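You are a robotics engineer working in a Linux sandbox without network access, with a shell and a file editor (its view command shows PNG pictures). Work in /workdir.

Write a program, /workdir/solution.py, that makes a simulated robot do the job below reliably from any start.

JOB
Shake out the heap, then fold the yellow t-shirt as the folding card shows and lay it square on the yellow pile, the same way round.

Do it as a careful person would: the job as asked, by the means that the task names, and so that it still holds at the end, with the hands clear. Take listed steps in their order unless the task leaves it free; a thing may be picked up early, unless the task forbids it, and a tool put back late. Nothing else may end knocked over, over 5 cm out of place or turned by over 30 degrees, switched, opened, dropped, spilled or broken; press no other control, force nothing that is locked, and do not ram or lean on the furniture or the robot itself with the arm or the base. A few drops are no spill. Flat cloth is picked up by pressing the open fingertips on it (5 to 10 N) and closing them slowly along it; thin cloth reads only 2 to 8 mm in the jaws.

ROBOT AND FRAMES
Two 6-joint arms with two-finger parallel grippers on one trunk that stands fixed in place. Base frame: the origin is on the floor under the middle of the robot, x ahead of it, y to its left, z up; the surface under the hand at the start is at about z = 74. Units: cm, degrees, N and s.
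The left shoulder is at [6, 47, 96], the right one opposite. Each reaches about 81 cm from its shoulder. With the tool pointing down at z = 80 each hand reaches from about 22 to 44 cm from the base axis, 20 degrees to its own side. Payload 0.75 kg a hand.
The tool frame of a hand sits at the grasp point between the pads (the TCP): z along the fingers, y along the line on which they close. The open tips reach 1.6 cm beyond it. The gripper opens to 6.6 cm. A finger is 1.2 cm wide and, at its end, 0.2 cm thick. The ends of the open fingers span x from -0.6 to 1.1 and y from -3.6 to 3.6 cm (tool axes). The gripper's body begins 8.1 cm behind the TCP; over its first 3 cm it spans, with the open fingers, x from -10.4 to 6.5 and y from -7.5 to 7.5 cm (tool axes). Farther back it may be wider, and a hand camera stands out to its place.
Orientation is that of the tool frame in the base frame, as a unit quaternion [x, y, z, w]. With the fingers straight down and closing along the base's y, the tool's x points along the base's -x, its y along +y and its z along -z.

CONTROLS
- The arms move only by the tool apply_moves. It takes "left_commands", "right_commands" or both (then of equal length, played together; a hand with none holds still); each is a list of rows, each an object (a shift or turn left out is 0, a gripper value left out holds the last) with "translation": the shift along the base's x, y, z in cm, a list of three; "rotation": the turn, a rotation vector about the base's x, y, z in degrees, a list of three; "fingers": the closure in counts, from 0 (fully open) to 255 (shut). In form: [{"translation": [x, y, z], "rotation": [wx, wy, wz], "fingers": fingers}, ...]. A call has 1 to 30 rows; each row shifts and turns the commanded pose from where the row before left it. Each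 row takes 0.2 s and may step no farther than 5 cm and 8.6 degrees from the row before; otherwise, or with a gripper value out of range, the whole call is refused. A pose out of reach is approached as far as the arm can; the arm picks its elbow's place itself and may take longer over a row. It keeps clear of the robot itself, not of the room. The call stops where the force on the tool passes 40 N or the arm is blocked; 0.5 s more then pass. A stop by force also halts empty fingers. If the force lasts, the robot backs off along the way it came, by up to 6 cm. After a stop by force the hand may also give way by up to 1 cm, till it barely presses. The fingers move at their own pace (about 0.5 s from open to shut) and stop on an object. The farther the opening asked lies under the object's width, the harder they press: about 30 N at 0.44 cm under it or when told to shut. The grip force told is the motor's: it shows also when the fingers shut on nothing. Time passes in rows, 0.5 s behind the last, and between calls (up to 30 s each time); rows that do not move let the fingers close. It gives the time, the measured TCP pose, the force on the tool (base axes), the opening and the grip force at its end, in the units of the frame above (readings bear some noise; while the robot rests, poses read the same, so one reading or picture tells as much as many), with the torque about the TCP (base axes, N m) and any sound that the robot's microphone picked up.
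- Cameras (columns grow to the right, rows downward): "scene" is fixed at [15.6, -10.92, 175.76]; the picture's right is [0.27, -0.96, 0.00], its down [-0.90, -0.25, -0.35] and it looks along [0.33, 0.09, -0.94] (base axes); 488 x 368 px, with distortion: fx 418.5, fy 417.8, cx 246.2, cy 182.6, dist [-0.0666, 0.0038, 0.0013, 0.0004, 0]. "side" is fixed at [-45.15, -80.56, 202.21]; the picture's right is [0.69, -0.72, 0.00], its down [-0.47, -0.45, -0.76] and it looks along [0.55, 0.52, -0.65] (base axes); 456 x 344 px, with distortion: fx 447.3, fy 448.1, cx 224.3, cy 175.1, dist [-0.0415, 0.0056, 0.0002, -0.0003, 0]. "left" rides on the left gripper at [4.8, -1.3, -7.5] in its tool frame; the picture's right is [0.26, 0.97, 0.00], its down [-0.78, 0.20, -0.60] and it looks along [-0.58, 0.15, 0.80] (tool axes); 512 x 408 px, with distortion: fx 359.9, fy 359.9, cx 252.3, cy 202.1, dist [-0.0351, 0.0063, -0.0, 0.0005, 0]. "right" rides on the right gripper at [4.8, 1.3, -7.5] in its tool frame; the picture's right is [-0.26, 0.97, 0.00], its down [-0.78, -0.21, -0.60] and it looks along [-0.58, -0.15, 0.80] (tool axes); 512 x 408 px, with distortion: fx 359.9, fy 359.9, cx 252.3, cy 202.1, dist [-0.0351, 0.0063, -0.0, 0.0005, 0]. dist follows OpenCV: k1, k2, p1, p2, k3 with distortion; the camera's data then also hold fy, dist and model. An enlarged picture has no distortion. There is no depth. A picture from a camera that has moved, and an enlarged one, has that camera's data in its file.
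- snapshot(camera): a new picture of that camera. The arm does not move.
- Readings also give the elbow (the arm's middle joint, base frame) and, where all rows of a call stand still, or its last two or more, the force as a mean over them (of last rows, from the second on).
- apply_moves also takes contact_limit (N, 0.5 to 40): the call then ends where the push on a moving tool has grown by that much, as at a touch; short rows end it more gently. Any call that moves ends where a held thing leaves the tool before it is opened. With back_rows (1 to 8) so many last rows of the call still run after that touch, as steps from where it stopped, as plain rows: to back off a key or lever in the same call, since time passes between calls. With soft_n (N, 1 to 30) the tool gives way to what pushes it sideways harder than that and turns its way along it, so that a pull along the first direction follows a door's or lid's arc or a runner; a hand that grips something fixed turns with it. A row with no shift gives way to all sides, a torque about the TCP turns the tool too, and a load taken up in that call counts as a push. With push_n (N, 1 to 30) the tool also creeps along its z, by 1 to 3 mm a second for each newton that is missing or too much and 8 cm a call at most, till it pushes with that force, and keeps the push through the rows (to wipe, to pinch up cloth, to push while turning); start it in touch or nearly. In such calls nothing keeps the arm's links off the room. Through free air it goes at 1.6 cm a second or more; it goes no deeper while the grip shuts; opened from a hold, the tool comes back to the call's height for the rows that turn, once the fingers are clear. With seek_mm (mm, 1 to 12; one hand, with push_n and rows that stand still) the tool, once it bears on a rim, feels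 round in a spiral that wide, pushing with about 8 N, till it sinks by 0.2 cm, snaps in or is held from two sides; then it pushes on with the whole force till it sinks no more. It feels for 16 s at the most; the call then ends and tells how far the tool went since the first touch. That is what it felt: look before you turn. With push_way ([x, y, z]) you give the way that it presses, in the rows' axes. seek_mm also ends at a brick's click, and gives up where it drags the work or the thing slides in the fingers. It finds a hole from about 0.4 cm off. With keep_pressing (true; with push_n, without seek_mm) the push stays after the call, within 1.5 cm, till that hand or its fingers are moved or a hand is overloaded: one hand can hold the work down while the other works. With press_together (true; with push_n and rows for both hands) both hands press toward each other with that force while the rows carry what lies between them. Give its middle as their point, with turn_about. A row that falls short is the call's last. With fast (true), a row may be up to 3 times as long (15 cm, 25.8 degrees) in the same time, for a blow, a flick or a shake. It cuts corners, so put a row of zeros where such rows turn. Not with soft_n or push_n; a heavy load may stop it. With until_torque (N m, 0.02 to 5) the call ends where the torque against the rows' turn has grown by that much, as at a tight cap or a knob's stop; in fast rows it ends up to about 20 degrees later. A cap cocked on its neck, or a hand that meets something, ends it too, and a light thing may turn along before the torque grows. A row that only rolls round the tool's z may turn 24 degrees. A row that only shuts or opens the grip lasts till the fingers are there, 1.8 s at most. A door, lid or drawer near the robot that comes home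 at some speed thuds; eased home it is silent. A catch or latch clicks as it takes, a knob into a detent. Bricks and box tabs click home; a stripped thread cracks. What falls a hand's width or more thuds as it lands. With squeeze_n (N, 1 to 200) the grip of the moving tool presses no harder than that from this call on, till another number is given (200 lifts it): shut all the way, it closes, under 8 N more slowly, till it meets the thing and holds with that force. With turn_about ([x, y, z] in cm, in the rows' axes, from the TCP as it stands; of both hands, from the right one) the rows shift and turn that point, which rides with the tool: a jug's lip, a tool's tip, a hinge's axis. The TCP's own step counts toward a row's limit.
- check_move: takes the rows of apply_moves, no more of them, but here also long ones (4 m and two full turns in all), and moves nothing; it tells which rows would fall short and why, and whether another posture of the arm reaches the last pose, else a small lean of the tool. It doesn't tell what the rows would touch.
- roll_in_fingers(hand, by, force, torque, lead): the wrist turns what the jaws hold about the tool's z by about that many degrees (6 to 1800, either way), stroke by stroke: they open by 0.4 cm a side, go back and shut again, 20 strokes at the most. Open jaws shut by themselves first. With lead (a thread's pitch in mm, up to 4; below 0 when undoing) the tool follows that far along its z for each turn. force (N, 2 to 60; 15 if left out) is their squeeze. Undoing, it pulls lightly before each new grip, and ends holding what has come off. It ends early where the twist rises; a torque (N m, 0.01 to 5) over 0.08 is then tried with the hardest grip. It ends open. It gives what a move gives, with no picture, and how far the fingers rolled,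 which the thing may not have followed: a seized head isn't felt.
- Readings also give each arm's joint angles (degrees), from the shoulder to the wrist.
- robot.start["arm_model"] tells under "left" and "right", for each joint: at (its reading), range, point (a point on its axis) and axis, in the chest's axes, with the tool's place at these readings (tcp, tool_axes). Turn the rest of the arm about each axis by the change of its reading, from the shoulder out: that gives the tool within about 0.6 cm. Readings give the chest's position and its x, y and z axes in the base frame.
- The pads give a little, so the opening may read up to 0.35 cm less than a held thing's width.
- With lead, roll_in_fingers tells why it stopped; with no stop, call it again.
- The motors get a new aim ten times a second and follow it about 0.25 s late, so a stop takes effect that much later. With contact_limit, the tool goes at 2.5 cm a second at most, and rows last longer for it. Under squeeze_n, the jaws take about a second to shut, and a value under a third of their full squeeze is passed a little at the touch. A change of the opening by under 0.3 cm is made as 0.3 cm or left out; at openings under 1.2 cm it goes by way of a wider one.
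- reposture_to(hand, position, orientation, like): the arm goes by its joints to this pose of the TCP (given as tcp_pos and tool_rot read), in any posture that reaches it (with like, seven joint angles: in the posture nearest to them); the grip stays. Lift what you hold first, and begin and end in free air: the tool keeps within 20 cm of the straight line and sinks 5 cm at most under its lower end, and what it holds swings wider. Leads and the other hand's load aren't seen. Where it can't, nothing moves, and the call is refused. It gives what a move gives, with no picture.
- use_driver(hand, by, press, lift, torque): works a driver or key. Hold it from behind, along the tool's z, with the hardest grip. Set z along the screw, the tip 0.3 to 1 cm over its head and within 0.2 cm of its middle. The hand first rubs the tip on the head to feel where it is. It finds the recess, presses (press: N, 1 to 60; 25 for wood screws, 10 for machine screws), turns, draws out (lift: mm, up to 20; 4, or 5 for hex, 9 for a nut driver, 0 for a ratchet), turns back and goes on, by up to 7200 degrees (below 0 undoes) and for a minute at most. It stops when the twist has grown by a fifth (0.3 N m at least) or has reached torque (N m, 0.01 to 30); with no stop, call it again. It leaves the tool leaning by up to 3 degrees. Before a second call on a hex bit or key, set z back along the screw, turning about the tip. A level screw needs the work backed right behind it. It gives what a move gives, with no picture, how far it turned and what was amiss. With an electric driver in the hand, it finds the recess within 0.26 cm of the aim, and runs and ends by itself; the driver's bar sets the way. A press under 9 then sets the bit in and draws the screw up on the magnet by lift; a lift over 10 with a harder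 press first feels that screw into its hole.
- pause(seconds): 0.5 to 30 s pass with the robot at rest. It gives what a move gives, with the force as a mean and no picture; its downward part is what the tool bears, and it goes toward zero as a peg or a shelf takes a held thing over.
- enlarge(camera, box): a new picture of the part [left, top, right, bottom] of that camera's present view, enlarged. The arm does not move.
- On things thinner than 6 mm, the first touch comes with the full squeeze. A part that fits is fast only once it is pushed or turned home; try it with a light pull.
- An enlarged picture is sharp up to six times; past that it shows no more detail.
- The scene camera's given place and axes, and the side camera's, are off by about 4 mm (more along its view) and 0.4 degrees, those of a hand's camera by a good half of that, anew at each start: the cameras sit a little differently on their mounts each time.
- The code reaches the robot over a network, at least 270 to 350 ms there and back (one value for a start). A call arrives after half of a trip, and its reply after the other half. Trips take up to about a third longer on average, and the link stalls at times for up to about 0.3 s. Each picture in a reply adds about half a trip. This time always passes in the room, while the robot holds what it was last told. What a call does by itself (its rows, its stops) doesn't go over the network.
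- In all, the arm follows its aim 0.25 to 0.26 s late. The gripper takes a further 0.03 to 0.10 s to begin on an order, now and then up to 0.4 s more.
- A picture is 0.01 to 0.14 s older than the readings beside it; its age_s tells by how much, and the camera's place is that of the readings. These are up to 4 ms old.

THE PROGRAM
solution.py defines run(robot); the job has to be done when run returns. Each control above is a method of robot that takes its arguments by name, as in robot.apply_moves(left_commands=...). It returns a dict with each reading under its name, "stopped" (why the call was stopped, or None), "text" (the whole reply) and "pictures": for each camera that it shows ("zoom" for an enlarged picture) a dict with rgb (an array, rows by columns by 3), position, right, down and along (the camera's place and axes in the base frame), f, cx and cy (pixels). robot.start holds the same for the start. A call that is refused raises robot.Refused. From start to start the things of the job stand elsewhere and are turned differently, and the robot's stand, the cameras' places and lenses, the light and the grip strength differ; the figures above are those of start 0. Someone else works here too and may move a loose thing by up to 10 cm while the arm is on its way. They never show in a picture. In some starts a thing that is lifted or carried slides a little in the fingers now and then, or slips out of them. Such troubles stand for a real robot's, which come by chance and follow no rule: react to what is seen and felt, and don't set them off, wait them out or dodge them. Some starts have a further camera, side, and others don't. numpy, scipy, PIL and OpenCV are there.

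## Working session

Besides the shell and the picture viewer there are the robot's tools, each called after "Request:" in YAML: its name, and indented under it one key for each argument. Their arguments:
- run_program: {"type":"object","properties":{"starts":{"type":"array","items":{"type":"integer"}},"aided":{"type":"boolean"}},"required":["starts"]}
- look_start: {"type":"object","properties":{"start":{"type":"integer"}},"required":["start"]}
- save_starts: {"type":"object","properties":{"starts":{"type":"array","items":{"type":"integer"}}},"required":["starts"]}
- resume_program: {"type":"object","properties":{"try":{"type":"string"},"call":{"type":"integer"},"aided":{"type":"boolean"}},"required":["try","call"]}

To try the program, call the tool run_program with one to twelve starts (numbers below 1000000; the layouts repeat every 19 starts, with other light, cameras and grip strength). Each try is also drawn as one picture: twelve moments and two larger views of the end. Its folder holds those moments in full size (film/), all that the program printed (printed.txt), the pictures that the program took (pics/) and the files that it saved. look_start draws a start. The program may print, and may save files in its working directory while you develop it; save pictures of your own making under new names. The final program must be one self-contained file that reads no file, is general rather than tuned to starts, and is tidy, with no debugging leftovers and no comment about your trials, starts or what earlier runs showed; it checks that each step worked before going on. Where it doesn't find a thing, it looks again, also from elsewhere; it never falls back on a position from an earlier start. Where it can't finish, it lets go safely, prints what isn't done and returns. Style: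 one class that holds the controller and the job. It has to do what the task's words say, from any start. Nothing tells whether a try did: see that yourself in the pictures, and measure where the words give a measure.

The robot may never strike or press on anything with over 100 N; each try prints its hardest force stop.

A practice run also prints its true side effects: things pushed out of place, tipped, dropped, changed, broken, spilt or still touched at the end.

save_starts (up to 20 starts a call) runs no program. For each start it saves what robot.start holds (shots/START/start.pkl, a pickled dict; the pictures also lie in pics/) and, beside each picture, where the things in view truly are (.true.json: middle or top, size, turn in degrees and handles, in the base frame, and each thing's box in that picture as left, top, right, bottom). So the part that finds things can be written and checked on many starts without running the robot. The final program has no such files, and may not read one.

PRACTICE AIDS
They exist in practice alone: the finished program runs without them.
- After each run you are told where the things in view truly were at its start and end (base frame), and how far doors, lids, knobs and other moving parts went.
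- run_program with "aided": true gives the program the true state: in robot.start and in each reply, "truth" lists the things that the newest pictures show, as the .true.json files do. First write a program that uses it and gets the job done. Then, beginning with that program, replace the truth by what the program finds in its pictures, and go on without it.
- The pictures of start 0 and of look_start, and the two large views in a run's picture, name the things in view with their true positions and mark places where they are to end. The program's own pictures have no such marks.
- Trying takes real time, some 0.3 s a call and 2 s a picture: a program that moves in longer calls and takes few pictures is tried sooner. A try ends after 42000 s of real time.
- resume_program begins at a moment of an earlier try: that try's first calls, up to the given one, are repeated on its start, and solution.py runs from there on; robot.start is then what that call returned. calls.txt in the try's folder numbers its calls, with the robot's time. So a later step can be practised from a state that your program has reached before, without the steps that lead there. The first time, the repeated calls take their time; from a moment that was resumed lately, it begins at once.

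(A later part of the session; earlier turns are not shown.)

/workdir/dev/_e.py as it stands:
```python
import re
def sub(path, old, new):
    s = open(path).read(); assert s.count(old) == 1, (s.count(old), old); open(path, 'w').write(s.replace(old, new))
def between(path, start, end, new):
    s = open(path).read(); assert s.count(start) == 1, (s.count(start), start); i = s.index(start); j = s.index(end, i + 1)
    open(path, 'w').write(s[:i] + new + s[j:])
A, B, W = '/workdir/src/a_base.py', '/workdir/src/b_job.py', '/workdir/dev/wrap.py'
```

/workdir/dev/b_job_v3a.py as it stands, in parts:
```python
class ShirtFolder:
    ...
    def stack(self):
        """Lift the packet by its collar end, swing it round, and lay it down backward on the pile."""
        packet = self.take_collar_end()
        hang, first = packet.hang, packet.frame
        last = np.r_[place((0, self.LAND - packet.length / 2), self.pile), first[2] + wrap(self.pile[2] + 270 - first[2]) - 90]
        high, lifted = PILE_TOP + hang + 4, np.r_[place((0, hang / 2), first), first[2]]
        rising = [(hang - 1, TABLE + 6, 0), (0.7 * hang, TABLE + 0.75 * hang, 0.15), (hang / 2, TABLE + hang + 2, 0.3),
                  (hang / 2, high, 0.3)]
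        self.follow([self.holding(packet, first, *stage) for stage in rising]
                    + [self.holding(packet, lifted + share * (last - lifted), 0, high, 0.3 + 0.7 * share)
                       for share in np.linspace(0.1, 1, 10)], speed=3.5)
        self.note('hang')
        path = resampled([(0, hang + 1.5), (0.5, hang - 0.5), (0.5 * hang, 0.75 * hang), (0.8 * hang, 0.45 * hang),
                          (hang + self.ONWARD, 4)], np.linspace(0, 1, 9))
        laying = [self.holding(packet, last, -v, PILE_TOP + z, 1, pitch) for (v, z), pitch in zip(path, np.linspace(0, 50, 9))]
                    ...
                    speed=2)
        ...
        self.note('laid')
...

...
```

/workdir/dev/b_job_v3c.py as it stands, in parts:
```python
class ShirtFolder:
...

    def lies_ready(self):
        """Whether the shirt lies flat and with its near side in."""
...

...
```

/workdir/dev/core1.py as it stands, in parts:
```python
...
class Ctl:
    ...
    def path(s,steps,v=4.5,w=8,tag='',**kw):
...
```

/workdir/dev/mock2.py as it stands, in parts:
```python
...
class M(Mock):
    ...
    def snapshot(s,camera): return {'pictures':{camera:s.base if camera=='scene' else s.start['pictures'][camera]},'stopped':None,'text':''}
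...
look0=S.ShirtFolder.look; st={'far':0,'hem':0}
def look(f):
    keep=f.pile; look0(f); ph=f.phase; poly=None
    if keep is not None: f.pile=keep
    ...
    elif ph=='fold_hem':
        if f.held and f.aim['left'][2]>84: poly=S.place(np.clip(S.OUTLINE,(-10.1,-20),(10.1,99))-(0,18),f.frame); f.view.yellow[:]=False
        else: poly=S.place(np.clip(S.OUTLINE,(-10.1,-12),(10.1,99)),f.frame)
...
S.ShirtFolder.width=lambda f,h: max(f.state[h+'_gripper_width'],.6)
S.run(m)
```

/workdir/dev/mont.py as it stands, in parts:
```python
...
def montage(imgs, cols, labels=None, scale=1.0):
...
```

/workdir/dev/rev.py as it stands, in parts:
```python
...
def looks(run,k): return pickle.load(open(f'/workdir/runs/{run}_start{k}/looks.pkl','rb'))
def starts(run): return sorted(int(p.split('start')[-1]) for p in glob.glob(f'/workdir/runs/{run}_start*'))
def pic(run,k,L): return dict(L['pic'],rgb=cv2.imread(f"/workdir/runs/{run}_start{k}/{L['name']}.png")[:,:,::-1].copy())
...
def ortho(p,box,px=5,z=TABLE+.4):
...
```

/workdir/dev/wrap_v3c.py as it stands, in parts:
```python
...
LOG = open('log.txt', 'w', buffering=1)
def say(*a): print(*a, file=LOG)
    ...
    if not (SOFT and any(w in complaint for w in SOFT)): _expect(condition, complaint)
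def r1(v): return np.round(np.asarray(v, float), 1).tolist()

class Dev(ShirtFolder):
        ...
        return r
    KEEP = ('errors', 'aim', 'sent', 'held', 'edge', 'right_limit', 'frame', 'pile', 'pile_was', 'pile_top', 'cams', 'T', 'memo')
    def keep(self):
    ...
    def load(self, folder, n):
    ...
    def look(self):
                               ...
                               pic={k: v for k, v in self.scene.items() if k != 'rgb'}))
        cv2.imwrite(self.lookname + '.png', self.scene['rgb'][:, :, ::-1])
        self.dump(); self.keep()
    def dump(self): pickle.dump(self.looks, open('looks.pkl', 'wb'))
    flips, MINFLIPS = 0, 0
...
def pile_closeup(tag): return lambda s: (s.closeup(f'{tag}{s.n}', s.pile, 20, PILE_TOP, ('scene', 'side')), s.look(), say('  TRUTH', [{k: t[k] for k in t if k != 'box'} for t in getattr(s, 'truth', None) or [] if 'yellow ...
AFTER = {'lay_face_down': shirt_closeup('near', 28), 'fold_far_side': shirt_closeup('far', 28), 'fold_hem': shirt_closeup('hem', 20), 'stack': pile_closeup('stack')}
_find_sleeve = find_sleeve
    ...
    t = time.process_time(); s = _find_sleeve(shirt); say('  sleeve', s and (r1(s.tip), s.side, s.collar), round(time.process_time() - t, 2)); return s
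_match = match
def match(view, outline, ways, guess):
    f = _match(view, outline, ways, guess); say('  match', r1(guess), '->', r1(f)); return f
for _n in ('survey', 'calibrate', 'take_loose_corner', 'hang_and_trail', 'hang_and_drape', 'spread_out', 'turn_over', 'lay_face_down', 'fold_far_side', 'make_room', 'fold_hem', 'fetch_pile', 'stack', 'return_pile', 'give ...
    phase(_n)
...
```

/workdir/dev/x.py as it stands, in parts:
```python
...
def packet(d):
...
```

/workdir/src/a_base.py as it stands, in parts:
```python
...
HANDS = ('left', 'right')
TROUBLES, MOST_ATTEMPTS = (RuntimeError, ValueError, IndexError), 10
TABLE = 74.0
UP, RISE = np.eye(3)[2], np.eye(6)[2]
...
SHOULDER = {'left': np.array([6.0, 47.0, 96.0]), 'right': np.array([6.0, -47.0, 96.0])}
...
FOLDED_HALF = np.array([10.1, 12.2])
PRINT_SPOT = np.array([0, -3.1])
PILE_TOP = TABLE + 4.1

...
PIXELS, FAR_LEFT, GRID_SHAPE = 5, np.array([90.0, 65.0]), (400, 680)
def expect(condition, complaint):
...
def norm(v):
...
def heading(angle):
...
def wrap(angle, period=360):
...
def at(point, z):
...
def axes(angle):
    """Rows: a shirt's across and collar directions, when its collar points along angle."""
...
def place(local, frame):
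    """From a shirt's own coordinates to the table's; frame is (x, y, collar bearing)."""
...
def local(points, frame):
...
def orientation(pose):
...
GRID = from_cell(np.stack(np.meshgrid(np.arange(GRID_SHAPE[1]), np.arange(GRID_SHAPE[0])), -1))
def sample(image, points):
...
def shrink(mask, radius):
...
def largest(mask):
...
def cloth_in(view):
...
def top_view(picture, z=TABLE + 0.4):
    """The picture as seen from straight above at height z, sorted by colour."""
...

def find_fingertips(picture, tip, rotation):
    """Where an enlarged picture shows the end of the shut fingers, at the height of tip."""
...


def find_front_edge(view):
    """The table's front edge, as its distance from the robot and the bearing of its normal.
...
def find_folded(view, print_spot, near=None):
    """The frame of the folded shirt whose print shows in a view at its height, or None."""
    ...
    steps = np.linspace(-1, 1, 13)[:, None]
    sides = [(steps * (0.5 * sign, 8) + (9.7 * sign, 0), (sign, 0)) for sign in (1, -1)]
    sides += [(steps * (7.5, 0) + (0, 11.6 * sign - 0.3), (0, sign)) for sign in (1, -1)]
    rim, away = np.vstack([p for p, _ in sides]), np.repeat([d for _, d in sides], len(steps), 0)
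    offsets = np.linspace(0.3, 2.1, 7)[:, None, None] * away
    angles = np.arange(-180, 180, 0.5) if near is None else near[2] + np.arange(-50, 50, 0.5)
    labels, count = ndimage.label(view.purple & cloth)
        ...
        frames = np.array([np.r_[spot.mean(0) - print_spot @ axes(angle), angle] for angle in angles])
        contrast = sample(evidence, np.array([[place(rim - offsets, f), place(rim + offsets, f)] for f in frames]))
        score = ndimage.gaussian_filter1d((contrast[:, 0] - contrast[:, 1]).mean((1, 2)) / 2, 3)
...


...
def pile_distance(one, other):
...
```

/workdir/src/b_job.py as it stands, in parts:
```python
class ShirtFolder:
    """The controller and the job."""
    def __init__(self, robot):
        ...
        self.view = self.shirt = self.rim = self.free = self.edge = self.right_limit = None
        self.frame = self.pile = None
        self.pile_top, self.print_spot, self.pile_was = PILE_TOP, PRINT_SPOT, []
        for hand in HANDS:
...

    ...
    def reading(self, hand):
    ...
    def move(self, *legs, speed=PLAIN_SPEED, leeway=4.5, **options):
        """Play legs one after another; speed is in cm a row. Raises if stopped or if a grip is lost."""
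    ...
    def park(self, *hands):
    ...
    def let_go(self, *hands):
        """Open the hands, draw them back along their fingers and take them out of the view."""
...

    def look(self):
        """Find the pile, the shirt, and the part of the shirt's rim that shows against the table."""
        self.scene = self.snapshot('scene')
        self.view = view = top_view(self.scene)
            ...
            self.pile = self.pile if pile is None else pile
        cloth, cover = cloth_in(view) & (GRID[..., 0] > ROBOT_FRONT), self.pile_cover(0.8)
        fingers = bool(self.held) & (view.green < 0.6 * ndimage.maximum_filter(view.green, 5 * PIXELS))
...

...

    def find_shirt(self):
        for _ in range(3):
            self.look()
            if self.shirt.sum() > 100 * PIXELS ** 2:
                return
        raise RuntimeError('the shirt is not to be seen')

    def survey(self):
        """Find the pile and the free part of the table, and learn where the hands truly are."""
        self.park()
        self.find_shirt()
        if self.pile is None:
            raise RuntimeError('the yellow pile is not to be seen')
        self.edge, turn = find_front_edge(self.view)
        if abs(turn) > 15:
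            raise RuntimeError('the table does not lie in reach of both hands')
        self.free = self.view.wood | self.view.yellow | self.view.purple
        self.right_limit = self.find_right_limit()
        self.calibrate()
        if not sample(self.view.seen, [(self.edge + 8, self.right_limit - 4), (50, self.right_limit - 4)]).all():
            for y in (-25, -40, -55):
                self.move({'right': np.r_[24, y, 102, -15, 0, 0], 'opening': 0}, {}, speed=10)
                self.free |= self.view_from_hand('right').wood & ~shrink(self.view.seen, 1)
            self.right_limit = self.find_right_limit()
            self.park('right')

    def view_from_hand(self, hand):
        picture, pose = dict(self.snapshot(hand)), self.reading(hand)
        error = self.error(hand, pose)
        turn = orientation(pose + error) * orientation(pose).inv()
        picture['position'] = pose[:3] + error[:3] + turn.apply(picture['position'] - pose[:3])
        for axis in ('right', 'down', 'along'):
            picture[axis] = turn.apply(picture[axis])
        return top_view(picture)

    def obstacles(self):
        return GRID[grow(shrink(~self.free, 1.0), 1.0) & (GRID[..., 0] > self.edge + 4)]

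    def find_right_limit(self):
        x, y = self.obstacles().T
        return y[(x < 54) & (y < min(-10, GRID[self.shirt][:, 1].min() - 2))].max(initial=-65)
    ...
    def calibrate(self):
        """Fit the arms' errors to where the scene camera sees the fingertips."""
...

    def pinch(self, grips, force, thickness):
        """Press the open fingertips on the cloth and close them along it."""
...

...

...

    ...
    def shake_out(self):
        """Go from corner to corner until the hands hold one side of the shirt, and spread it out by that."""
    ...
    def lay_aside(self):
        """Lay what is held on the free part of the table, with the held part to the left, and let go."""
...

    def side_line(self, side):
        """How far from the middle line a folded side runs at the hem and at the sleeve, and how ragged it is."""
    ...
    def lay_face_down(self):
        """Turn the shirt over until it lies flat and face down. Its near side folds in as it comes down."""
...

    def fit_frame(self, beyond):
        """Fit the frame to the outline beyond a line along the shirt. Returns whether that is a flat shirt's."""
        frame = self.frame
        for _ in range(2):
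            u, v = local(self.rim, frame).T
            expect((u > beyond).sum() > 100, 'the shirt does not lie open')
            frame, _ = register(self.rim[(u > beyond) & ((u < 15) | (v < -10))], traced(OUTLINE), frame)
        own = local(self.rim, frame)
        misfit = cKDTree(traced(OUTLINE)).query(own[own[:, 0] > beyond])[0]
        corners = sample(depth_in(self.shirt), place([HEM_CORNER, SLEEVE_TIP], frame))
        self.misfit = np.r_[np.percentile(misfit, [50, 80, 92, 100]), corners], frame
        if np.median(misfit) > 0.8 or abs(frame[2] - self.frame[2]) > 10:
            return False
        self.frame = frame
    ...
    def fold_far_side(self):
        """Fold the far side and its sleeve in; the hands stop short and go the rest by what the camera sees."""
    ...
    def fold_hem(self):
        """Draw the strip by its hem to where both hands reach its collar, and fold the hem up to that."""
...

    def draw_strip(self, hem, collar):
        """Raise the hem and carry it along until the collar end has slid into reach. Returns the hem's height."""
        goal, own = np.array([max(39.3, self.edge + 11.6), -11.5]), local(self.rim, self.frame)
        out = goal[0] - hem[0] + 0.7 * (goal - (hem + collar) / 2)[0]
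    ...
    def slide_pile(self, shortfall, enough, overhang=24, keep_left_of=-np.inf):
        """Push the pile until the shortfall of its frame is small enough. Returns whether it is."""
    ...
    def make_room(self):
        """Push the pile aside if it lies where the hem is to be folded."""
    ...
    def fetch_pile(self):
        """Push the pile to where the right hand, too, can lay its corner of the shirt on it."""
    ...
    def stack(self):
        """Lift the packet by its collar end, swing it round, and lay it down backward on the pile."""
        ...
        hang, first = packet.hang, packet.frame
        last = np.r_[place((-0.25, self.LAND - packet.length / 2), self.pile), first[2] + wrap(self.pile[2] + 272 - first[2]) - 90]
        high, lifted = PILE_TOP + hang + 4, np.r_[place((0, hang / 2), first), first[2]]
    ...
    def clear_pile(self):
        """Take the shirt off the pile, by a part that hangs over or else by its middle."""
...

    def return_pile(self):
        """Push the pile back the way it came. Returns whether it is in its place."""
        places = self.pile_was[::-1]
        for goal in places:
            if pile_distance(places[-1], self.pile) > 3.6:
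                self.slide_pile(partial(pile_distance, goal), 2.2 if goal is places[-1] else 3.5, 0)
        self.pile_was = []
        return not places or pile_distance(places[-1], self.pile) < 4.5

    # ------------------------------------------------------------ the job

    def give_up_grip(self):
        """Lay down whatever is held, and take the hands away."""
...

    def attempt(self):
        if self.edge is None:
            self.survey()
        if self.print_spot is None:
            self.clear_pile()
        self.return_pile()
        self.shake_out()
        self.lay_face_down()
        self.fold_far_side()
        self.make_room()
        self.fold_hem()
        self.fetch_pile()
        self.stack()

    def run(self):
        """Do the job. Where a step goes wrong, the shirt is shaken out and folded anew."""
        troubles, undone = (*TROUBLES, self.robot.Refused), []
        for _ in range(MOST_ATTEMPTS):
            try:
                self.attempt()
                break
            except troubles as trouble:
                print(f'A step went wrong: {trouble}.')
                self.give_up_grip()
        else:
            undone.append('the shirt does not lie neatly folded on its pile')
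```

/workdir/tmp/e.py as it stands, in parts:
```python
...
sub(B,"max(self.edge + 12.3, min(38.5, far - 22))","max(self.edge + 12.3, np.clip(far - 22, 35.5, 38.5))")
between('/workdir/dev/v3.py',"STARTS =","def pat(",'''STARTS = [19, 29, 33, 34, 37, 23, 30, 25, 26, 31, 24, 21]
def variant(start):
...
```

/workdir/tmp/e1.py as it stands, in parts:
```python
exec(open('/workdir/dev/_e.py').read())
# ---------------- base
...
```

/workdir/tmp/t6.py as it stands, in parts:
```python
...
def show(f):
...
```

View /workdir/tmp/a.png

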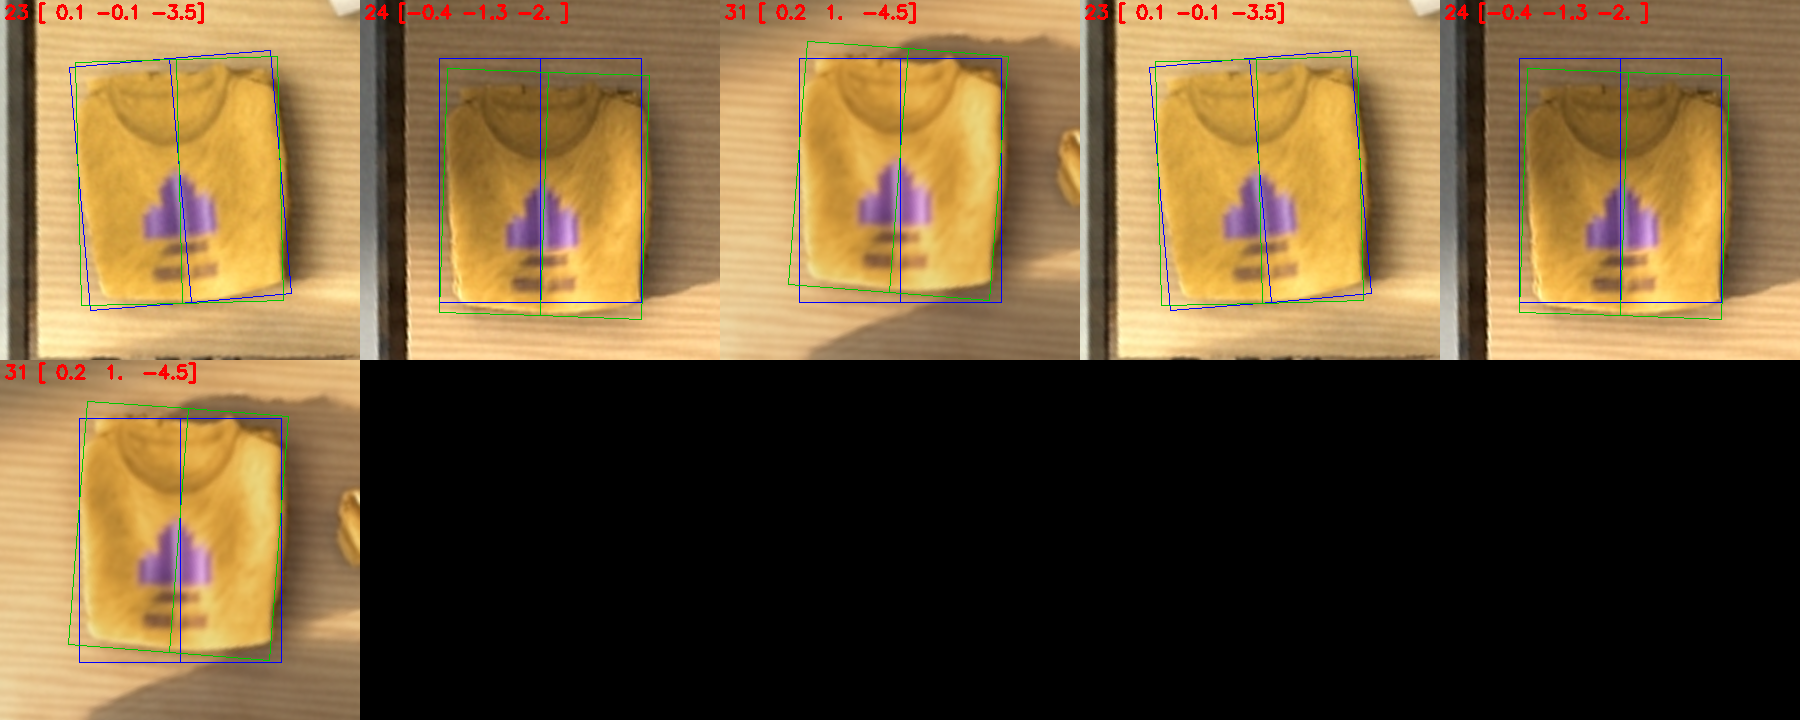

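```bash
cd /workdir; cat > tmp/pb3.py <<'EOF'
import sys,json; sys.path.insert(0,'/workdir/dev')
from rev import *
def truth(k):
    for kk in (k,k%19,k%19+19):
        for fn in glob.glob(f'shots/{kk}/pics/*.true.json'):
            T=json.load(open(fn)); T=T if isinstance(T,list) else T['things']
            t=[t for t in T if t['name']=='folded yellow t-shirt' and t['centre'][2]>76]
            if t: return np.r_[t[0]['centre'][:2],t[0]['yaw']+90]
def print_axis(view, middle, angle):
    patch = np.stack(np.meshgrid(np.arange(0.2, 4.5, 0.2), np.arange(-7.5, 4.5, 0.2)), -1)
    shade = np.log(view.green); shade = shade - ndimage.gaussian_filter(shade, 1.5 * PIXELS)
    frames = [np.r_[middle + u * heading(a + 90), a] for a in angle + np.arange(-12, 12.1, 0.5) for u in np.arange(-0.4, 0.41, 0.1)]
    halves = sample(shade, np.array([[place(patch * (side, 1), f) for side in (1, -1)] for f in frames]))
    return frames[np.abs(halves[:, 0] - halves[:, 1]).sum((1, 2)).argmin()]
E=[]; seen=set()
for run in ('039','040','041'):
  for k in starts(run):
    if k in seen: continue
    seen.add(k)
    L=looks(run,k)[0]; p=pic(run,k,L); v=top_view(p,PILE_TOP)
    f=find_folded(v,PRINT_SPOT); tf=truth(k)
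    if f is None or tf is None: print(run,k,'none',f); continue
    g=print_axis(v,place(PRINT_SPOT,f),f[2]); g[:2]-=PRINT_SPOT@axes(g[2])
    e=np.r_[local(f,tf),wrap(f[2]-tf[2],90),local(g,tf),wrap(g[2]-tf[2],90)]; E.append(e); print(k,e.round(1))
print(np.mean(E,0).round(2),np.std(E,0).round(2))
EOF
time python tmp/pb3.py
```

```text
1 [ 0.4  0.4 -2.5  0.6  0.4  0.5]
2 [ 0.6  0.  -2.5  0.8  0.   1.5]
3 [ 0.3 -1.1 -3.5  0.6 -1.1  1. ]
5 [ 2.1 -0.2 -3.5  2.5 -0.2  1.5]
6 [-0.3  0.6 -4.  -0.1  0.6  0. ]
8 [ 0.6 -0.4 -3.   0.9 -0.4  0.5]
9 [-0.1 -0.4 -4.   0.2 -0.4  0. ]
11 [-0.   0.4 -4.   0.2  0.4  1. ]
12 [ 0.7 -0.6 -3.5  0.9 -0.6  1. ]
16 [ 0.1  0.6 -3.5  0.3  0.6  0.5]
17 [ 1.1 -0.2 -4.5  1.3 -0.1  0. ]
26 [ 0.3 -0.1 -3.   0.5 -0.1  1. ]
20 [ 0.9 -0.3 -3.5  1.2 -0.3  0. ]
21 [-0.1  0.9 -3.5  0.3  0.9  1.5]
22 [ 0.4  0.8 -2.   0.7  0.8  1. ]
23 [ 0.1 -0.1 -3.5  0.4 -0.1  2.5]
24 [-0.4 -1.3 -2.  -0.1 -1.4  2. ]
25 [-0.1 -0.3 -6.   0.3 -0.3  0. ]
27 [-0.2  0.1 -4.5  0.1  0.2  0.5]
28 [ 0.5 -0.3 -4.5  0.8 -0.3  1. ]
30 [-1.  -0.5 -4.  -0.7 -0.5  2. ]
31 [ 0.2  1.  -4.5  0.6  1.   0.5]
35 [ 0.9 -0.1 -3.5  1.2 -0.1  0.5]
19 [ 0.   0.1 -3.5  0.3  0.1  0.5]
29 [-0.1  0.5 -2.   0.2  0.5  1. ]
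33 [ 0.5  0.1 -3.5  0.8  0.1  1. ]
34 [ 0.2  0.2 -3.5  0.5  0.2  0. ]
37 [-0.9  0.3 -3.5 -0.6  0.3  0.5]
[ 0.24  0.01 -3.54  0.53  0.02  0.82] [0.61 0.54 0.85 0.6  0.54 0.66]
real	0m8.186s
user	0m7.308s
sys	0m0.468s
```

```bash
cd /workdir; cat > tmp/e2.py <<'EOF'
exec(open('/workdir/dev/_e.py').read())
sub(A,"PRINT_SPOT = np.array([0, -3.1])\n","PRINT_SPOT = np.array([0.4, -3.1])\nPILE_SKEW = -3.5\n")
sub(A,"rim, away = np.vstack([p for p, _ in sides]), np.repeat([d for _, d in sides], len(steps), 0)\n",
      "rim, away = np.vstack([p for p, _ in sides]), np.repeat([d for _, d in sides], len(steps), 0)\n    skew = np.array([0, 0, PILE_SKEW])\n")
sub(A,"np.array([[place(rim - offsets, f), place(rim + offsets, f)] for f in frames])","np.array([place([rim - offsets, rim + offsets], frame + skew) for frame in frames])")
sub(A,"(steps * (0.5 * sign, 8) + (9.7 * sign, 0), (sign, 0))","(steps * (0.5 * sign, 8) + (9.7 * sign + 0.2, 0), (sign, 0))")
sub(A,"TROUBLES, MOST_ATTEMPTS = (RuntimeError, ValueError, IndexError), 10\n","MOST_ATTEMPTS, PATIENCE = 12, 1800\n")
sub(B,"place((-0.25, self.LAND - packet.length / 2), self.pile), first[2] + wrap(self.pile[2] + 272 - first[2]) - 90]",
      "place((0, self.LAND - packet.length / 2), self.pile), first[2] + wrap(self.pile[2] + 270 - first[2]) - 90]")
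between(B,"    def return_pile(self):","    # ------------------------------------------------------------ the job",'''    def return_pile(self):
        """Push the pile back the way it came."""
        places = self.pile_was[::-1]
        for goal in places:
            if pile_distance(places[-1], self.pile) > 3.6:
                self.slide_pile(partial(pile_distance, goal), 2.2 if goal is places[-1] else 3.5, 0)
        self.pile_was = places[-1:]

''')
s=open(B).read(); i=s.index("    def give_up_grip(self):")
open(B,'w').write(s[:i]+'''    def attempt(self):
        if self.print_spot is None:
            self.clear_pile()
        self.return_pile()
        self.shake_out()
        self.lay_face_down()
        self.fold_far_side()
        self.make_room()
        self.fold_hem()
        self.fetch_pile()
        self.stack()

    def succeeds(self, step):
        """Run a step. If it goes wrong, say why, lay down whatever is held and take the hands away."""
        troubles = RuntimeError, ValueError, IndexError, self.robot.Refused
        try:
            step()
            return True
        except troubles as trouble:
            print(f'A step went wrong: {trouble}.')
        with suppress(*troubles):
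            if self.held:
                self.lay_aside()
        with suppress(*troubles):
            self.let_go(*HANDS)
        return False

    def run(self):
        """Do the job. Where a step goes wrong, the shirt is shaken out and folded anew."""
        ready = any(self.succeeds(self.survey) for _ in range(2))
        stacked = ready and any(self.succeeds(self.attempt) for _ in range(MOST_ATTEMPTS) if self.state['time_s'] < PATIENCE)
        any(self.succeeds(self.return_pile) for _ in range(2))
        if not stacked:
            print('Not done: the shirt does not lie neatly folded on its pile.')
        if self.pile_was and pile_distance(self.pile_was[0], self.pile) > 5:
            print('Not done: the pile is not back in its place.')


def run(robot):
    ShirtFolder(robot).run()
''')
EOF
python tmp/e2.py && sed -i "s/^    g=print_axis.*/    g=f/" tmp/pb3.py && python tmp/pb3.py | tail -1
cat > tmp/odd.py <<'EOF'
import sys,json; sys.path.insert(0,'/workdir/dev')
from rev import *
ims=[];lab=[]
for k in (7,13,32):
    s=pickle.load(open(f'shots/{k}/start.pkl','rb'))
    for cam in ('scene','side'):
        p=s['pictures'][cam]; v=top_view(p); 
        o,c=ortho(p,(100,-20,95,-75),4.6); 
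        for h in HANDS: cv2.circle(o,tuple(c(SHOULDER[h]).tolist()),int(72.5*4.6),(255,0,0) if h=='left' else (0,0,255),1)
        ims.append(o); lab.append(f'{k} {cam}')
cv2.imwrite('/workdir/tmp/a.png',montage(ims,2,lab,1))
EOF
python tmp/odd.py
```

```text
[ 0.03  0.02 -0.04  0.03  0.02 -0.04] [0.61 0.54 0.89 0.61 0.54 0.89]
```

View /workdir/tmp/a.png

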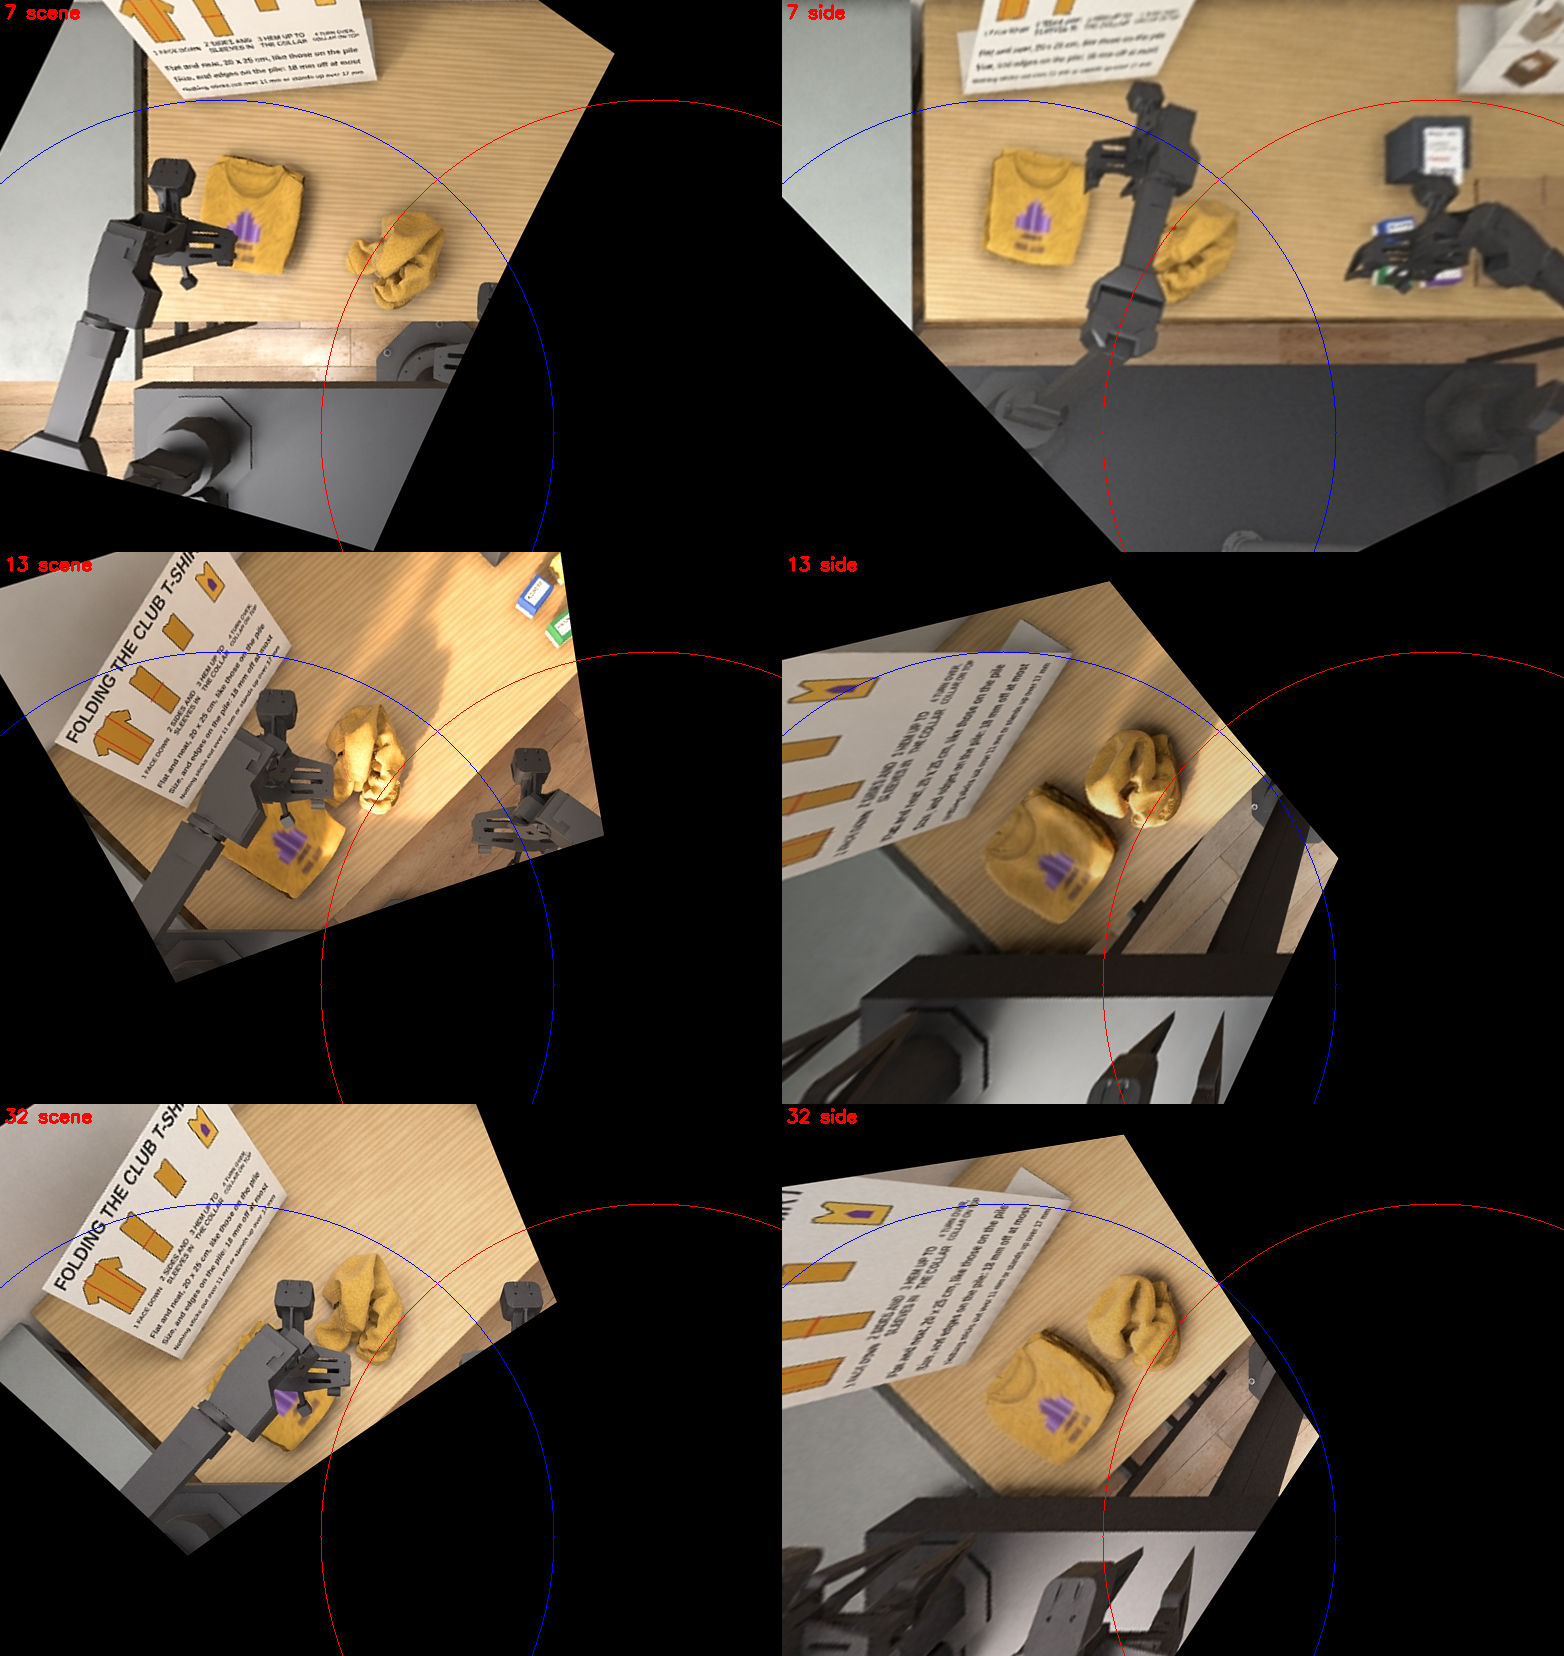

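```bash
cd /workdir; cat > tmp/e3.py <<'EOF'
exec(open('/workdir/dev/_e.py').read())
sub(A,"def find_fingertips(",'''def merged(views):
    """One top view from several: each fills in what those before it do not show."""
    cells = np.argmax([shrink(view.seen, 0.4) for view in views], 0), *np.indices(GRID_SHAPE)
    return SimpleNamespace(**{name: np.array([vars(view)[name] for view in views])[cells] for name in vars(views[0])})


def find_fingertips(''')
sub(B,"        self.frame = self.pile = None\n","        self.frame = self.pile = self.side_shift = None\n")
between(B,"    def look(self):","        cloth, cover = cloth_in(view)",'''    def look(self, *others):
        """Find the pile, the shirt, and the part of the shirt's rim that shows against the table.

        Other pictures fill in what the scene camera does not show.
        """
        self.scene = self.snapshot('scene')
        pictures = [self.scene, *others]
        if self.side_shift is not None:
            side = self.snapshot('side')
            pictures.append({**side, 'position': side['position'] + self.side_shift})
        self.view = view = merged([top_view(picture) for picture in pictures])
        if 'left' not in self.held and self.print_spot is not None:
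            piles = (find_folded(top_view(picture, self.pile_top), self.print_spot, self.pile) for picture in pictures)
            self.pile = next((pile for pile in piles if pile is not None), self.pile)
''')
between(B,"    def find_shirt(self):","    def obstacles(self):",'''    def find_shirt(self):
        """Look until the shirt and the pile show; the last time also with the cameras of the free hands."""
        for hands in ((), (), sorted(set(HANDS) - self.held)):
            self.look(*(picture for hand in hands for picture in self.pictures_from(hand)))
            if self.pile is not None and self.shirt.sum() > 100 * PIXELS ** 2:
                return
        raise RuntimeError(f"the {'yellow pile' if self.pile is None else 'shirt'} is not to be seen")

    def pictures_from(self, hand):
        """Pictures of the table on a hand's own side, taken with its camera."""
        pictures = []
        for y in np.sign(SHOULDER[hand][1]) * np.array([25, 40, 55]):
            self.move({hand: np.r_[24, y, 102, -15, 0, 0], 'opening': 0}, {}, speed=10)
            picture, pose = dict(self.snapshot(hand)), self.reading(hand)
            error = self.error(hand, pose)
            turn = orientation(pose + error) * orientation(pose).inv()
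            picture['position'] = pose[:3] + error[:3] + turn.apply(picture['position'] - pose[:3])
            pictures.append({**picture, **{axis: turn.apply(picture[axis]) for axis in ('right', 'down', 'along')}})
        self.park(hand)
        return pictures

    def survey(self):
        """Find the pile and the free part of the table, and learn where the hands truly are."""
        self.park()
        self.find_shirt()
        self.edge, turn = find_front_edge(self.view)
        expect(abs(turn) < 15, 'the table does not lie in reach of both hands')
        self.free = self.view.wood | self.view.yellow | self.view.purple
        self.right_limit = self.find_right_limit()
        self.calibrate()
        if not sample(self.view.seen, [(self.edge + 8, self.right_limit - 4), (50, self.right_limit - 4)]).all():
            for picture in self.pictures_from('right'):
                self.free |= top_view(picture).wood & ~shrink(self.view.seen, 1)
            self.right_limit = self.find_right_limit()
            self.bring_in_side_camera()

    def bring_in_side_camera(self):
        """Use the side camera, if there is one, lined up with the scene camera by the print on the pile."""
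        if 'side' in self.robot.start['pictures']:
            pile = find_folded(top_view(self.snapshot('side'), PILE_TOP), PRINT_SPOT, self.pile)
            self.side_shift = at((0, 0) if pile is None else place(PRINT_SPOT, self.pile) - place(PRINT_SPOT, pile), 0)

''')
# ---------------- harness
sub(W,"'pile_top', 'cams'","'pile_top', 'print_spot', 'side_shift', 'cams'")
sub(W,"    def look(self):\n        super().look()\n","    def look(self, *others):\n        super().look(*others)\n")
sub(W,"        cv2.imwrite(self.lookname + '.png', self.scene['rgb'][:, :, ::-1])\n","        cv2.imwrite(self.lookname + '.png', self.scene['rgb'][:, :, ::-1])\n        if self.side_shift is not None: cv2.imwrite('m' + self.lookname + '.jpg', self.view.rgb[:, :, ::-1])\n")
between(W,"    def lies_ready(self):","    def side_line(",'''    def fit_frame(self, beyond):
        ok = super().fit_frame(beyond)
        if beyond > 0: return ok
        self.flips += 1; self.looks[-1]['frame'] = self.misfit[1].copy(); self.dump()
        say('  ready', ok, 'flip', self.flips, 'area', int(self.shirt.sum() / 25), 'purple', r1((self.view.purple & shrink(self.shirt, 2)).sum() / 25), 'misfit', r1(self.misfit[0]), r1(self.misfit[1]), 'truth', r1(local(self.T['own_corners'], self.misfit[1])) if self.T else '')
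        return ok
    def check_stack(self):
        pile_closeup('stack')(self)
        own = local(GRID[largest(top_view(self.scene, self.pile_top).purple & (norm(GRID - self.pile[:2]) < 15))], self.pile)
        say('  print', r1(len(own) / 25), r1(own.mean(0)) if len(own) else None)
        super().check_stack()
    def bring_in_side_camera(self): super().bring_in_side_camera(); say('  side shift', self.side_shift, 'right', self.right_limit)
''')
between(W,"    def draw_strip(self","    def pinch(",'''    def draw_strip(self, hem, collar):
        h = super().draw_strip(hem, collar); say('  drawn', r1(hem), r1(collar), 'height', r1(h), 'frame', r1(self.frame)); return h
''')
sub(W,", 'stack': pile_closeup('stack')}","}")
between(W,"_match = match","for _n in (","")
sub(W,"'return_pile', 'give_up_grip'):","'return_pile', 'clear_pile', 'lay_aside'):")
sub(W,"def r1(v):","def print(*a, file=None):\n    import builtins\n    builtins.print(*(a if file else ('!!', *a)), file=LOG)\n    if not file: builtins.print(*a)\ndef r1(v):")
open('/workdir/dev/v3.py','w').write('''
WALL = 6900
SOFT = ()
def variant(start): return {}
def main(d):
    if not d.succeeds(d.survey): return
    for attempt in range(12):
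        say('## attempt', attempt)
        if d.succeeds(d.attempt):
            d.succeeds(d.return_pile); say('## DONE', 'wall', round(time.time() - d.t0), 'pile off', r1(pile_distance(d.pile_was[0], d.pile)) if d.pile_was else 0)
            pile_closeup('end')(d)
            if time.time() - d.t0 > 5200: return
            d.print_spot = None
''')
EOF
python tmp/e3.py && sed -i 's/^def look(f):/def look(f,*o):/; s/look0(f);/look0(f,*o);/; s/elif ph in(.make_room.,/elif ph in("clear_pile","make_room",/' dev/mock2.py && cat dev/build.sh && dev/build.sh v3 && cat dev/mock.py && for k in 0 9; do python dev/mock2.py $k; grep '^==\|^!!\|^##' tmp/mock/start$k/log.txt | head -40; done
```

```text
#!/bin/bash
cd /workdir && cat src/a_base.py src/b_job.py dev/wrap.py dev/$1.py > solution.py && python -m py_compile solution.py && echo built $1
built v3
"""Kinematics-free stand-in for the robot, to catch plain errors before a real run."""
import pickle,sys,os,json,numpy as np,copy
from scipy.spatial.transform import Rotation as Rot
class Mock:
    class Refused(Exception): pass
    def __init__(s,start):
        s.start=pickle.load(open(f'/workdir/shots/{start}/start.pkl','rb'))
        s.start['truth']=json.load(open(f'/workdir/shots/{start}/pics/000_scene.true.json'))['things']
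        s.r={k:copy.deepcopy(v) for k,v in s.start.items() if k!='pictures'}; s.r['pictures']={}
    def apply_moves(s,left_commands=None,right_commands=None,fast=False,**kw):
        if left_commands and right_commands: assert len(left_commands)==len(right_commands)
        s.r=dict(s.r)
        for h,rows in(('left',left_commands),('right',right_commands)):
            if not rows: continue
            assert 1<=len(rows)<=30
            for row in rows:
                t=np.array(row.get('translation',[0,0,0])); w=np.array(row.get('rotation',[0,0,0]))
                assert np.linalg.norm(t)<=(15 if fast else 5) and np.linalg.norm(w)<=(25.8 if fast else 8.6),row
                s.r[h+'_tcp_pos']=np.round(s.r[h+'_tcp_pos']+t,3).tolist()
                s.r[h+'_tool_rot']=(Rot.from_rotvec(w,degrees=True)*Rot.from_quat(s.r[h+'_tool_rot'])).as_quat().tolist()
                if 'fingers' in row: assert 0<=row['fingers']<=255; s.r[h+'_gripper_width']=max(.3,6.6*(1-row['fingers']/255))
        s.r['time_s']=round(s.r['time_s']+.2*len(left_commands or right_commands)+.9,1)
        return s.r
    def snapshot(s,camera): return {'pictures':{camera:s.start['pictures'][camera]},'stopped':None,'text':''}
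    def enlarge(s,camera,box): return {'pictures':{'zoom':s.start['pictures'][camera]},'stopped':None,'text':''}
    def pause(s,seconds): return s.r
if __name__=='__main__':
    d='/workdir/tmp/mock/start'+sys.argv[1]; os.makedirs(d,exist_ok=True); os.chdir(d)
    sys.path.insert(0,'/workdir'); import solution
    solution.run(Mock(int(sys.argv[1])))
A step went wrong: a part of the shirt is out of reach.
A step went wrong: a part of the shirt is out of reach.
A step went wrong: a part of the shirt is out of reach.
A step went wrong: a part of the shirt is out of reach.
A step went wrong: a part of the shirt is out of reach.
A step went wrong: a part of the shirt is out of reach.
A step went wrong: a part of the shirt is out of reach.
A step went wrong: a part of the shirt is out of reach.
A step went wrong: a part of the shirt is out of reach.
A step went wrong: a part of the shirt is out of reach.
A step went wrong: a part of the shirt is out of reach.
A step went wrong: a part of the shirt is out of reach.
== survey call 0 wall 0 t 0.0
== calibrate call 2 wall 1 t 2.1
## attempt 0
== return_pile call 104 wall 2 t 95.5
== take_loose_corner call 104 wall 2 t 95.5
== hang_and_trail call 107 wall 3 t 100.7
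== hang_and_drape call 113 wall 4 t 117.8
== spread_out call 123 wall 4 t 139.6
== lay_face_down call 130 wall 5 t 159.0
== turn_over call 130 wall 5 t 159.0
== turn_over call 142 wall 6 t 187.0
== fold_far_side call 155 wall 8 t 215.0
== make_room call 164 wall 9 t 232.2
== fold_hem call 164 wall 9 t 232.2
== fetch_pile call 174 wall 10 t 251.7
== stack call 178 wall 10 t 259.0
!! EXPECT a part of the shirt is out of reach
!! A step went wrong: a part of the shirt is out of reach.
## attempt 1
== return_pile call 180 wall 11 t 262.4
== take_loose_corner call 184 wall 11 t 270.9
== hang_and_trail call 187 wall 12 t 276.1
== hang_and_drape call 193 wall 12 t 293.2
== spread_out call 203 wall 13 t 315.0
== lay_face_down call 210 wall 14 t 334.4
== turn_over call 210 wall 14 t 334.4
== turn_over call 222 wall 15 t 362.4
== fold_far_side call 235 wall 17 t 390.4
== make_room call 244 wall 18 t 407.6
== fold_hem call 244 wall 18 t 407.6
== fetch_pile call 254 wall 19 t 427.1
== stack call 258 wall 19 t 434.4
!! EXPECT a part of the shirt is out of reach
!! A step went wrong: a part of the shirt is out of reach.
## attempt 2
== return_pile call 260 wall 19 t 437.8
== take_loose_corner call 264 wall 20 t 446.3
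== hang_and_trail call 267 wall 21 t 451.5
== hang_and_drape call 273 wall 21 t 468.6
== spread_out call 283 wall 23 t 490.4
A step went wrong: a part of the shirt is out of reach.
A step went wrong: a part of the shirt is out of reach.
A step went wrong: a part of the shirt is out of reach.
A step went wrong: a part of the shirt is out of reach.
A step went wrong: a part of the shirt is out of reach.
A step went wrong: a part of the shirt is out of reach.
A step went wrong: a part of the shirt is out of reach.
A step went wrong: a part of the shirt is out of reach.
A step went wrong: a part of the shirt is out of reach.
A step went wrong: a part of the shirt is out of reach.
A step went wrong: a part of the shirt is out of reach.
A step went wrong: a part of the shirt is out of reach.
== survey call 0 wall 0 t 0.0
== calibrate call 2 wall 1 t 2.1
## attempt 0
== return_pile call 104 wall 2 t 99.5
== take_loose_corner call 104 wall 2 t 99.5
== hang_and_trail call 107 wall 3 t 104.7
== hang_and_drape call 113 wall 4 t 121.6
== spread_out call 123 wall 5 t 143.8
== lay_face_down call 130 wall 5 t 163.4
== turn_over call 130 wall 5 t 163.4
== turn_over call 142 wall 7 t 191.8
== fold_far_side call 155 wall 8 t 220.2
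== make_room call 164 wall 9 t 237.0
== fold_hem call 168 wall 9 t 246.1
== fetch_pile call 178 wall 11 t 268.6
== stack call 182 wall 11 t 277.7
!! EXPECT a part of the shirt is out of reach
!! A step went wrong: a part of the shirt is out of reach.
## attempt 1
== return_pile call 184 wall 11 t 281.1
== take_loose_corner call 196 wall 13 t 308.4
== hang_and_trail call 199 wall 14 t 313.6
== hang_and_drape call 205 wall 14 t 330.5
== spread_out call 215 wall 16 t 352.7
== lay_face_down call 222 wall 16 t 372.3
== turn_over call 222 wall 16 t 372.3
== turn_over call 234 wall 18 t 400.7
== fold_far_side call 247 wall 19 t 429.1
== make_room call 256 wall 20 t 445.7
== fold_hem call 260 wall 21 t 454.8
== fetch_pile call 270 wall 22 t 477.3
== stack call 274 wall 23 t 486.8
!! EXPECT a part of the shirt is out of reach
!! A step went wrong: a part of the shirt is out of reach.
## attempt 2
== return_pile call 276 wall 23 t 490.2
== take_loose_corner call 292 wall 26 t 526.4
== hang_and_trail call 295 wall 27 t 531.6
== hang_and_drape call 301 wall 27 t 548.5
== spread_out call 311 wall 28 t 570.7
```

```bash
cd /workdir; python - <<'EOF'
exec(open('/workdir/dev/_e.py').read())
sub('/workdir/dev/mock2.py',"-(0,18),f.frame); f.view.yellow[:]=False","-(0,-13-S.place((0,10.5),f.frame)[1]),f.frame)")
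sub('/workdir/dev/mock2.py',"S.run(m)","S.MOST_ATTEMPTS=2; S.run(m)")
sub('/workdir/dev/v3.py',"range(12)","range(MOST_ATTEMPTS)")
EOF
dev/build.sh v3; for k in 0 9 17 5; do echo "--- $k"; python dev/mock2.py $k >/dev/null; grep '^==\|^!!\|^##\|  drawn\|  print\|side shift' tmp/mock/start$k/log.txt | grep -v 'turn_over\|hang_and\|calib\|spread\|lay_face\|fold_far\|EXPECT' | cut -c1-130 | head -24; done
```

```text
built v3
--- 0
== survey call 0 wall 0 t 0.0
## attempt 0
== return_pile call 104 wall 2 t 95.5
== take_loose_corner call 104 wall 2 t 95.5
== make_room call 164 wall 8 t 232.2
== fold_hem call 164 wall 8 t 232.2
  drawn [38.7, 4.0] [38.5, -39.4] height 19.1 frame [38.6, -2.5, -89.5]
== fetch_pile call 174 wall 9 t 251.1
== stack call 178 wall 10 t 258.2
  print 26.8 [2.8, -3.8]
!! A step went wrong: the shirt does not lie square on the pile.
## attempt 1
== clear_pile call 197 wall 11 t 285.9
== lay_aside call 201 wall 11 t 293.0
== return_pile call 205 wall 12 t 302.1
== take_loose_corner call 209 wall 12 t 310.6
== make_room call 269 wall 19 t 447.3
== fold_hem call 269 wall 19 t 447.3
  drawn [38.7, 4.0] [38.5, -39.4] height 19.1 frame [38.6, -2.5, -89.5]
== fetch_pile call 279 wall 20 t 466.2
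== stack call 283 wall 21 t 473.3
  print 26.8 [2.8, -3.8]
!! A step went wrong: the shirt does not lie square on the pile.
== end call 302 wall 22 t 501.0
--- 9
== survey call 0 wall 0 t 0.0
## attempt 0
== return_pile call 104 wall 2 t 99.5
== take_loose_corner call 104 wall 2 t 99.5
== make_room call 164 wall 9 t 237.0
== fold_hem call 168 wall 9 t 246.1
  drawn [41.9, -1.8] [41.7, -45.2] height 19.3 frame [41.8, -2.4, -91.1]
== fetch_pile call 178 wall 10 t 267.8
== stack call 186 wall 11 t 283.4
  print 26.3 [-4.1, 6.8]
!! A step went wrong: the shirt does not lie square on the pile.
## attempt 1
== clear_pile call 205 wall 13 t 311.3
== lay_aside call 209 wall 13 t 318.4
== return_pile call 213 wall 14 t 327.5
== take_loose_corner call 225 wall 15 t 354.8
== make_room call 285 wall 22 t 492.3
== fold_hem call 289 wall 22 t 501.4
  drawn [41.9, -1.8] [41.7, -45.2] height 19.3 frame [41.8, -2.4, -91.1]
== fetch_pile call 299 wall 24 t 523.1
== stack call 307 wall 25 t 538.7
  print 26.3 [-4.1, 6.8]
!! A step went wrong: the shirt does not lie square on the pile.
== end call 326 wall 26 t 566.6
--- 17
== survey call 0 wall 0 t 0.0
## attempt 0
== return_pile call 104 wall 3 t 94.5
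== take_loose_corner call 104 wall 3 t 94.5
== make_room call 164 wall 9 t 231.2
== fold_hem call 164 wall 9 t 231.2
  drawn [38.7, 7.6] [38.5, -35.8] height 19.1 frame [38.6, -2.5, -89.5]
== fetch_pile call 174 wall 10 t 250.5
== stack call 178 wall 10 t 258.6
  print 22.3 [12.2, -2.1]
!! A step went wrong: the shirt does not lie square on the pile.
## attempt 1
== clear_pile call 197 wall 11 t 286.3
== lay_aside call 201 wall 12 t 293.4
== return_pile call 205 wall 12 t 302.5
== take_loose_corner call 209 wall 13 t 312.6
== make_room call 269 wall 20 t 449.3
== fold_hem call 269 wall 20 t 449.3
  drawn [38.7, 7.6] [38.5, -35.8] height 19.1 frame [38.6, -2.5, -89.5]
== fetch_pile call 279 wall 21 t 468.6
== stack call 283 wall 21 t 476.7
  print 22.3 [12.2, -2.1]
!! A step went wrong: the shirt does not lie square on the pile.
== end call 302 wall 23 t 504.4
--- 5
== survey call 0 wall 0 t 0.0
## attempt 0
== return_pile call 104 wall 2 t 95.7
== take_loose_corner call 104 wall 2 t 95.7
== make_room call 164 wall 9 t 231.6
== fold_hem call 164 wall 9 t 231.6
!! A step went wrong: a part of the shirt is out of reach.
## attempt 1
== return_pile call 166 wall 9 t 235.0
== take_loose_corner call 166 wall 9 t 235.0
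== make_room call 226 wall 16 t 370.9
== fold_hem call 226 wall 16 t 370.9
!! A step went wrong: a part of the shirt is out of reach.
== end call 228 wall 16 t 374.3
```

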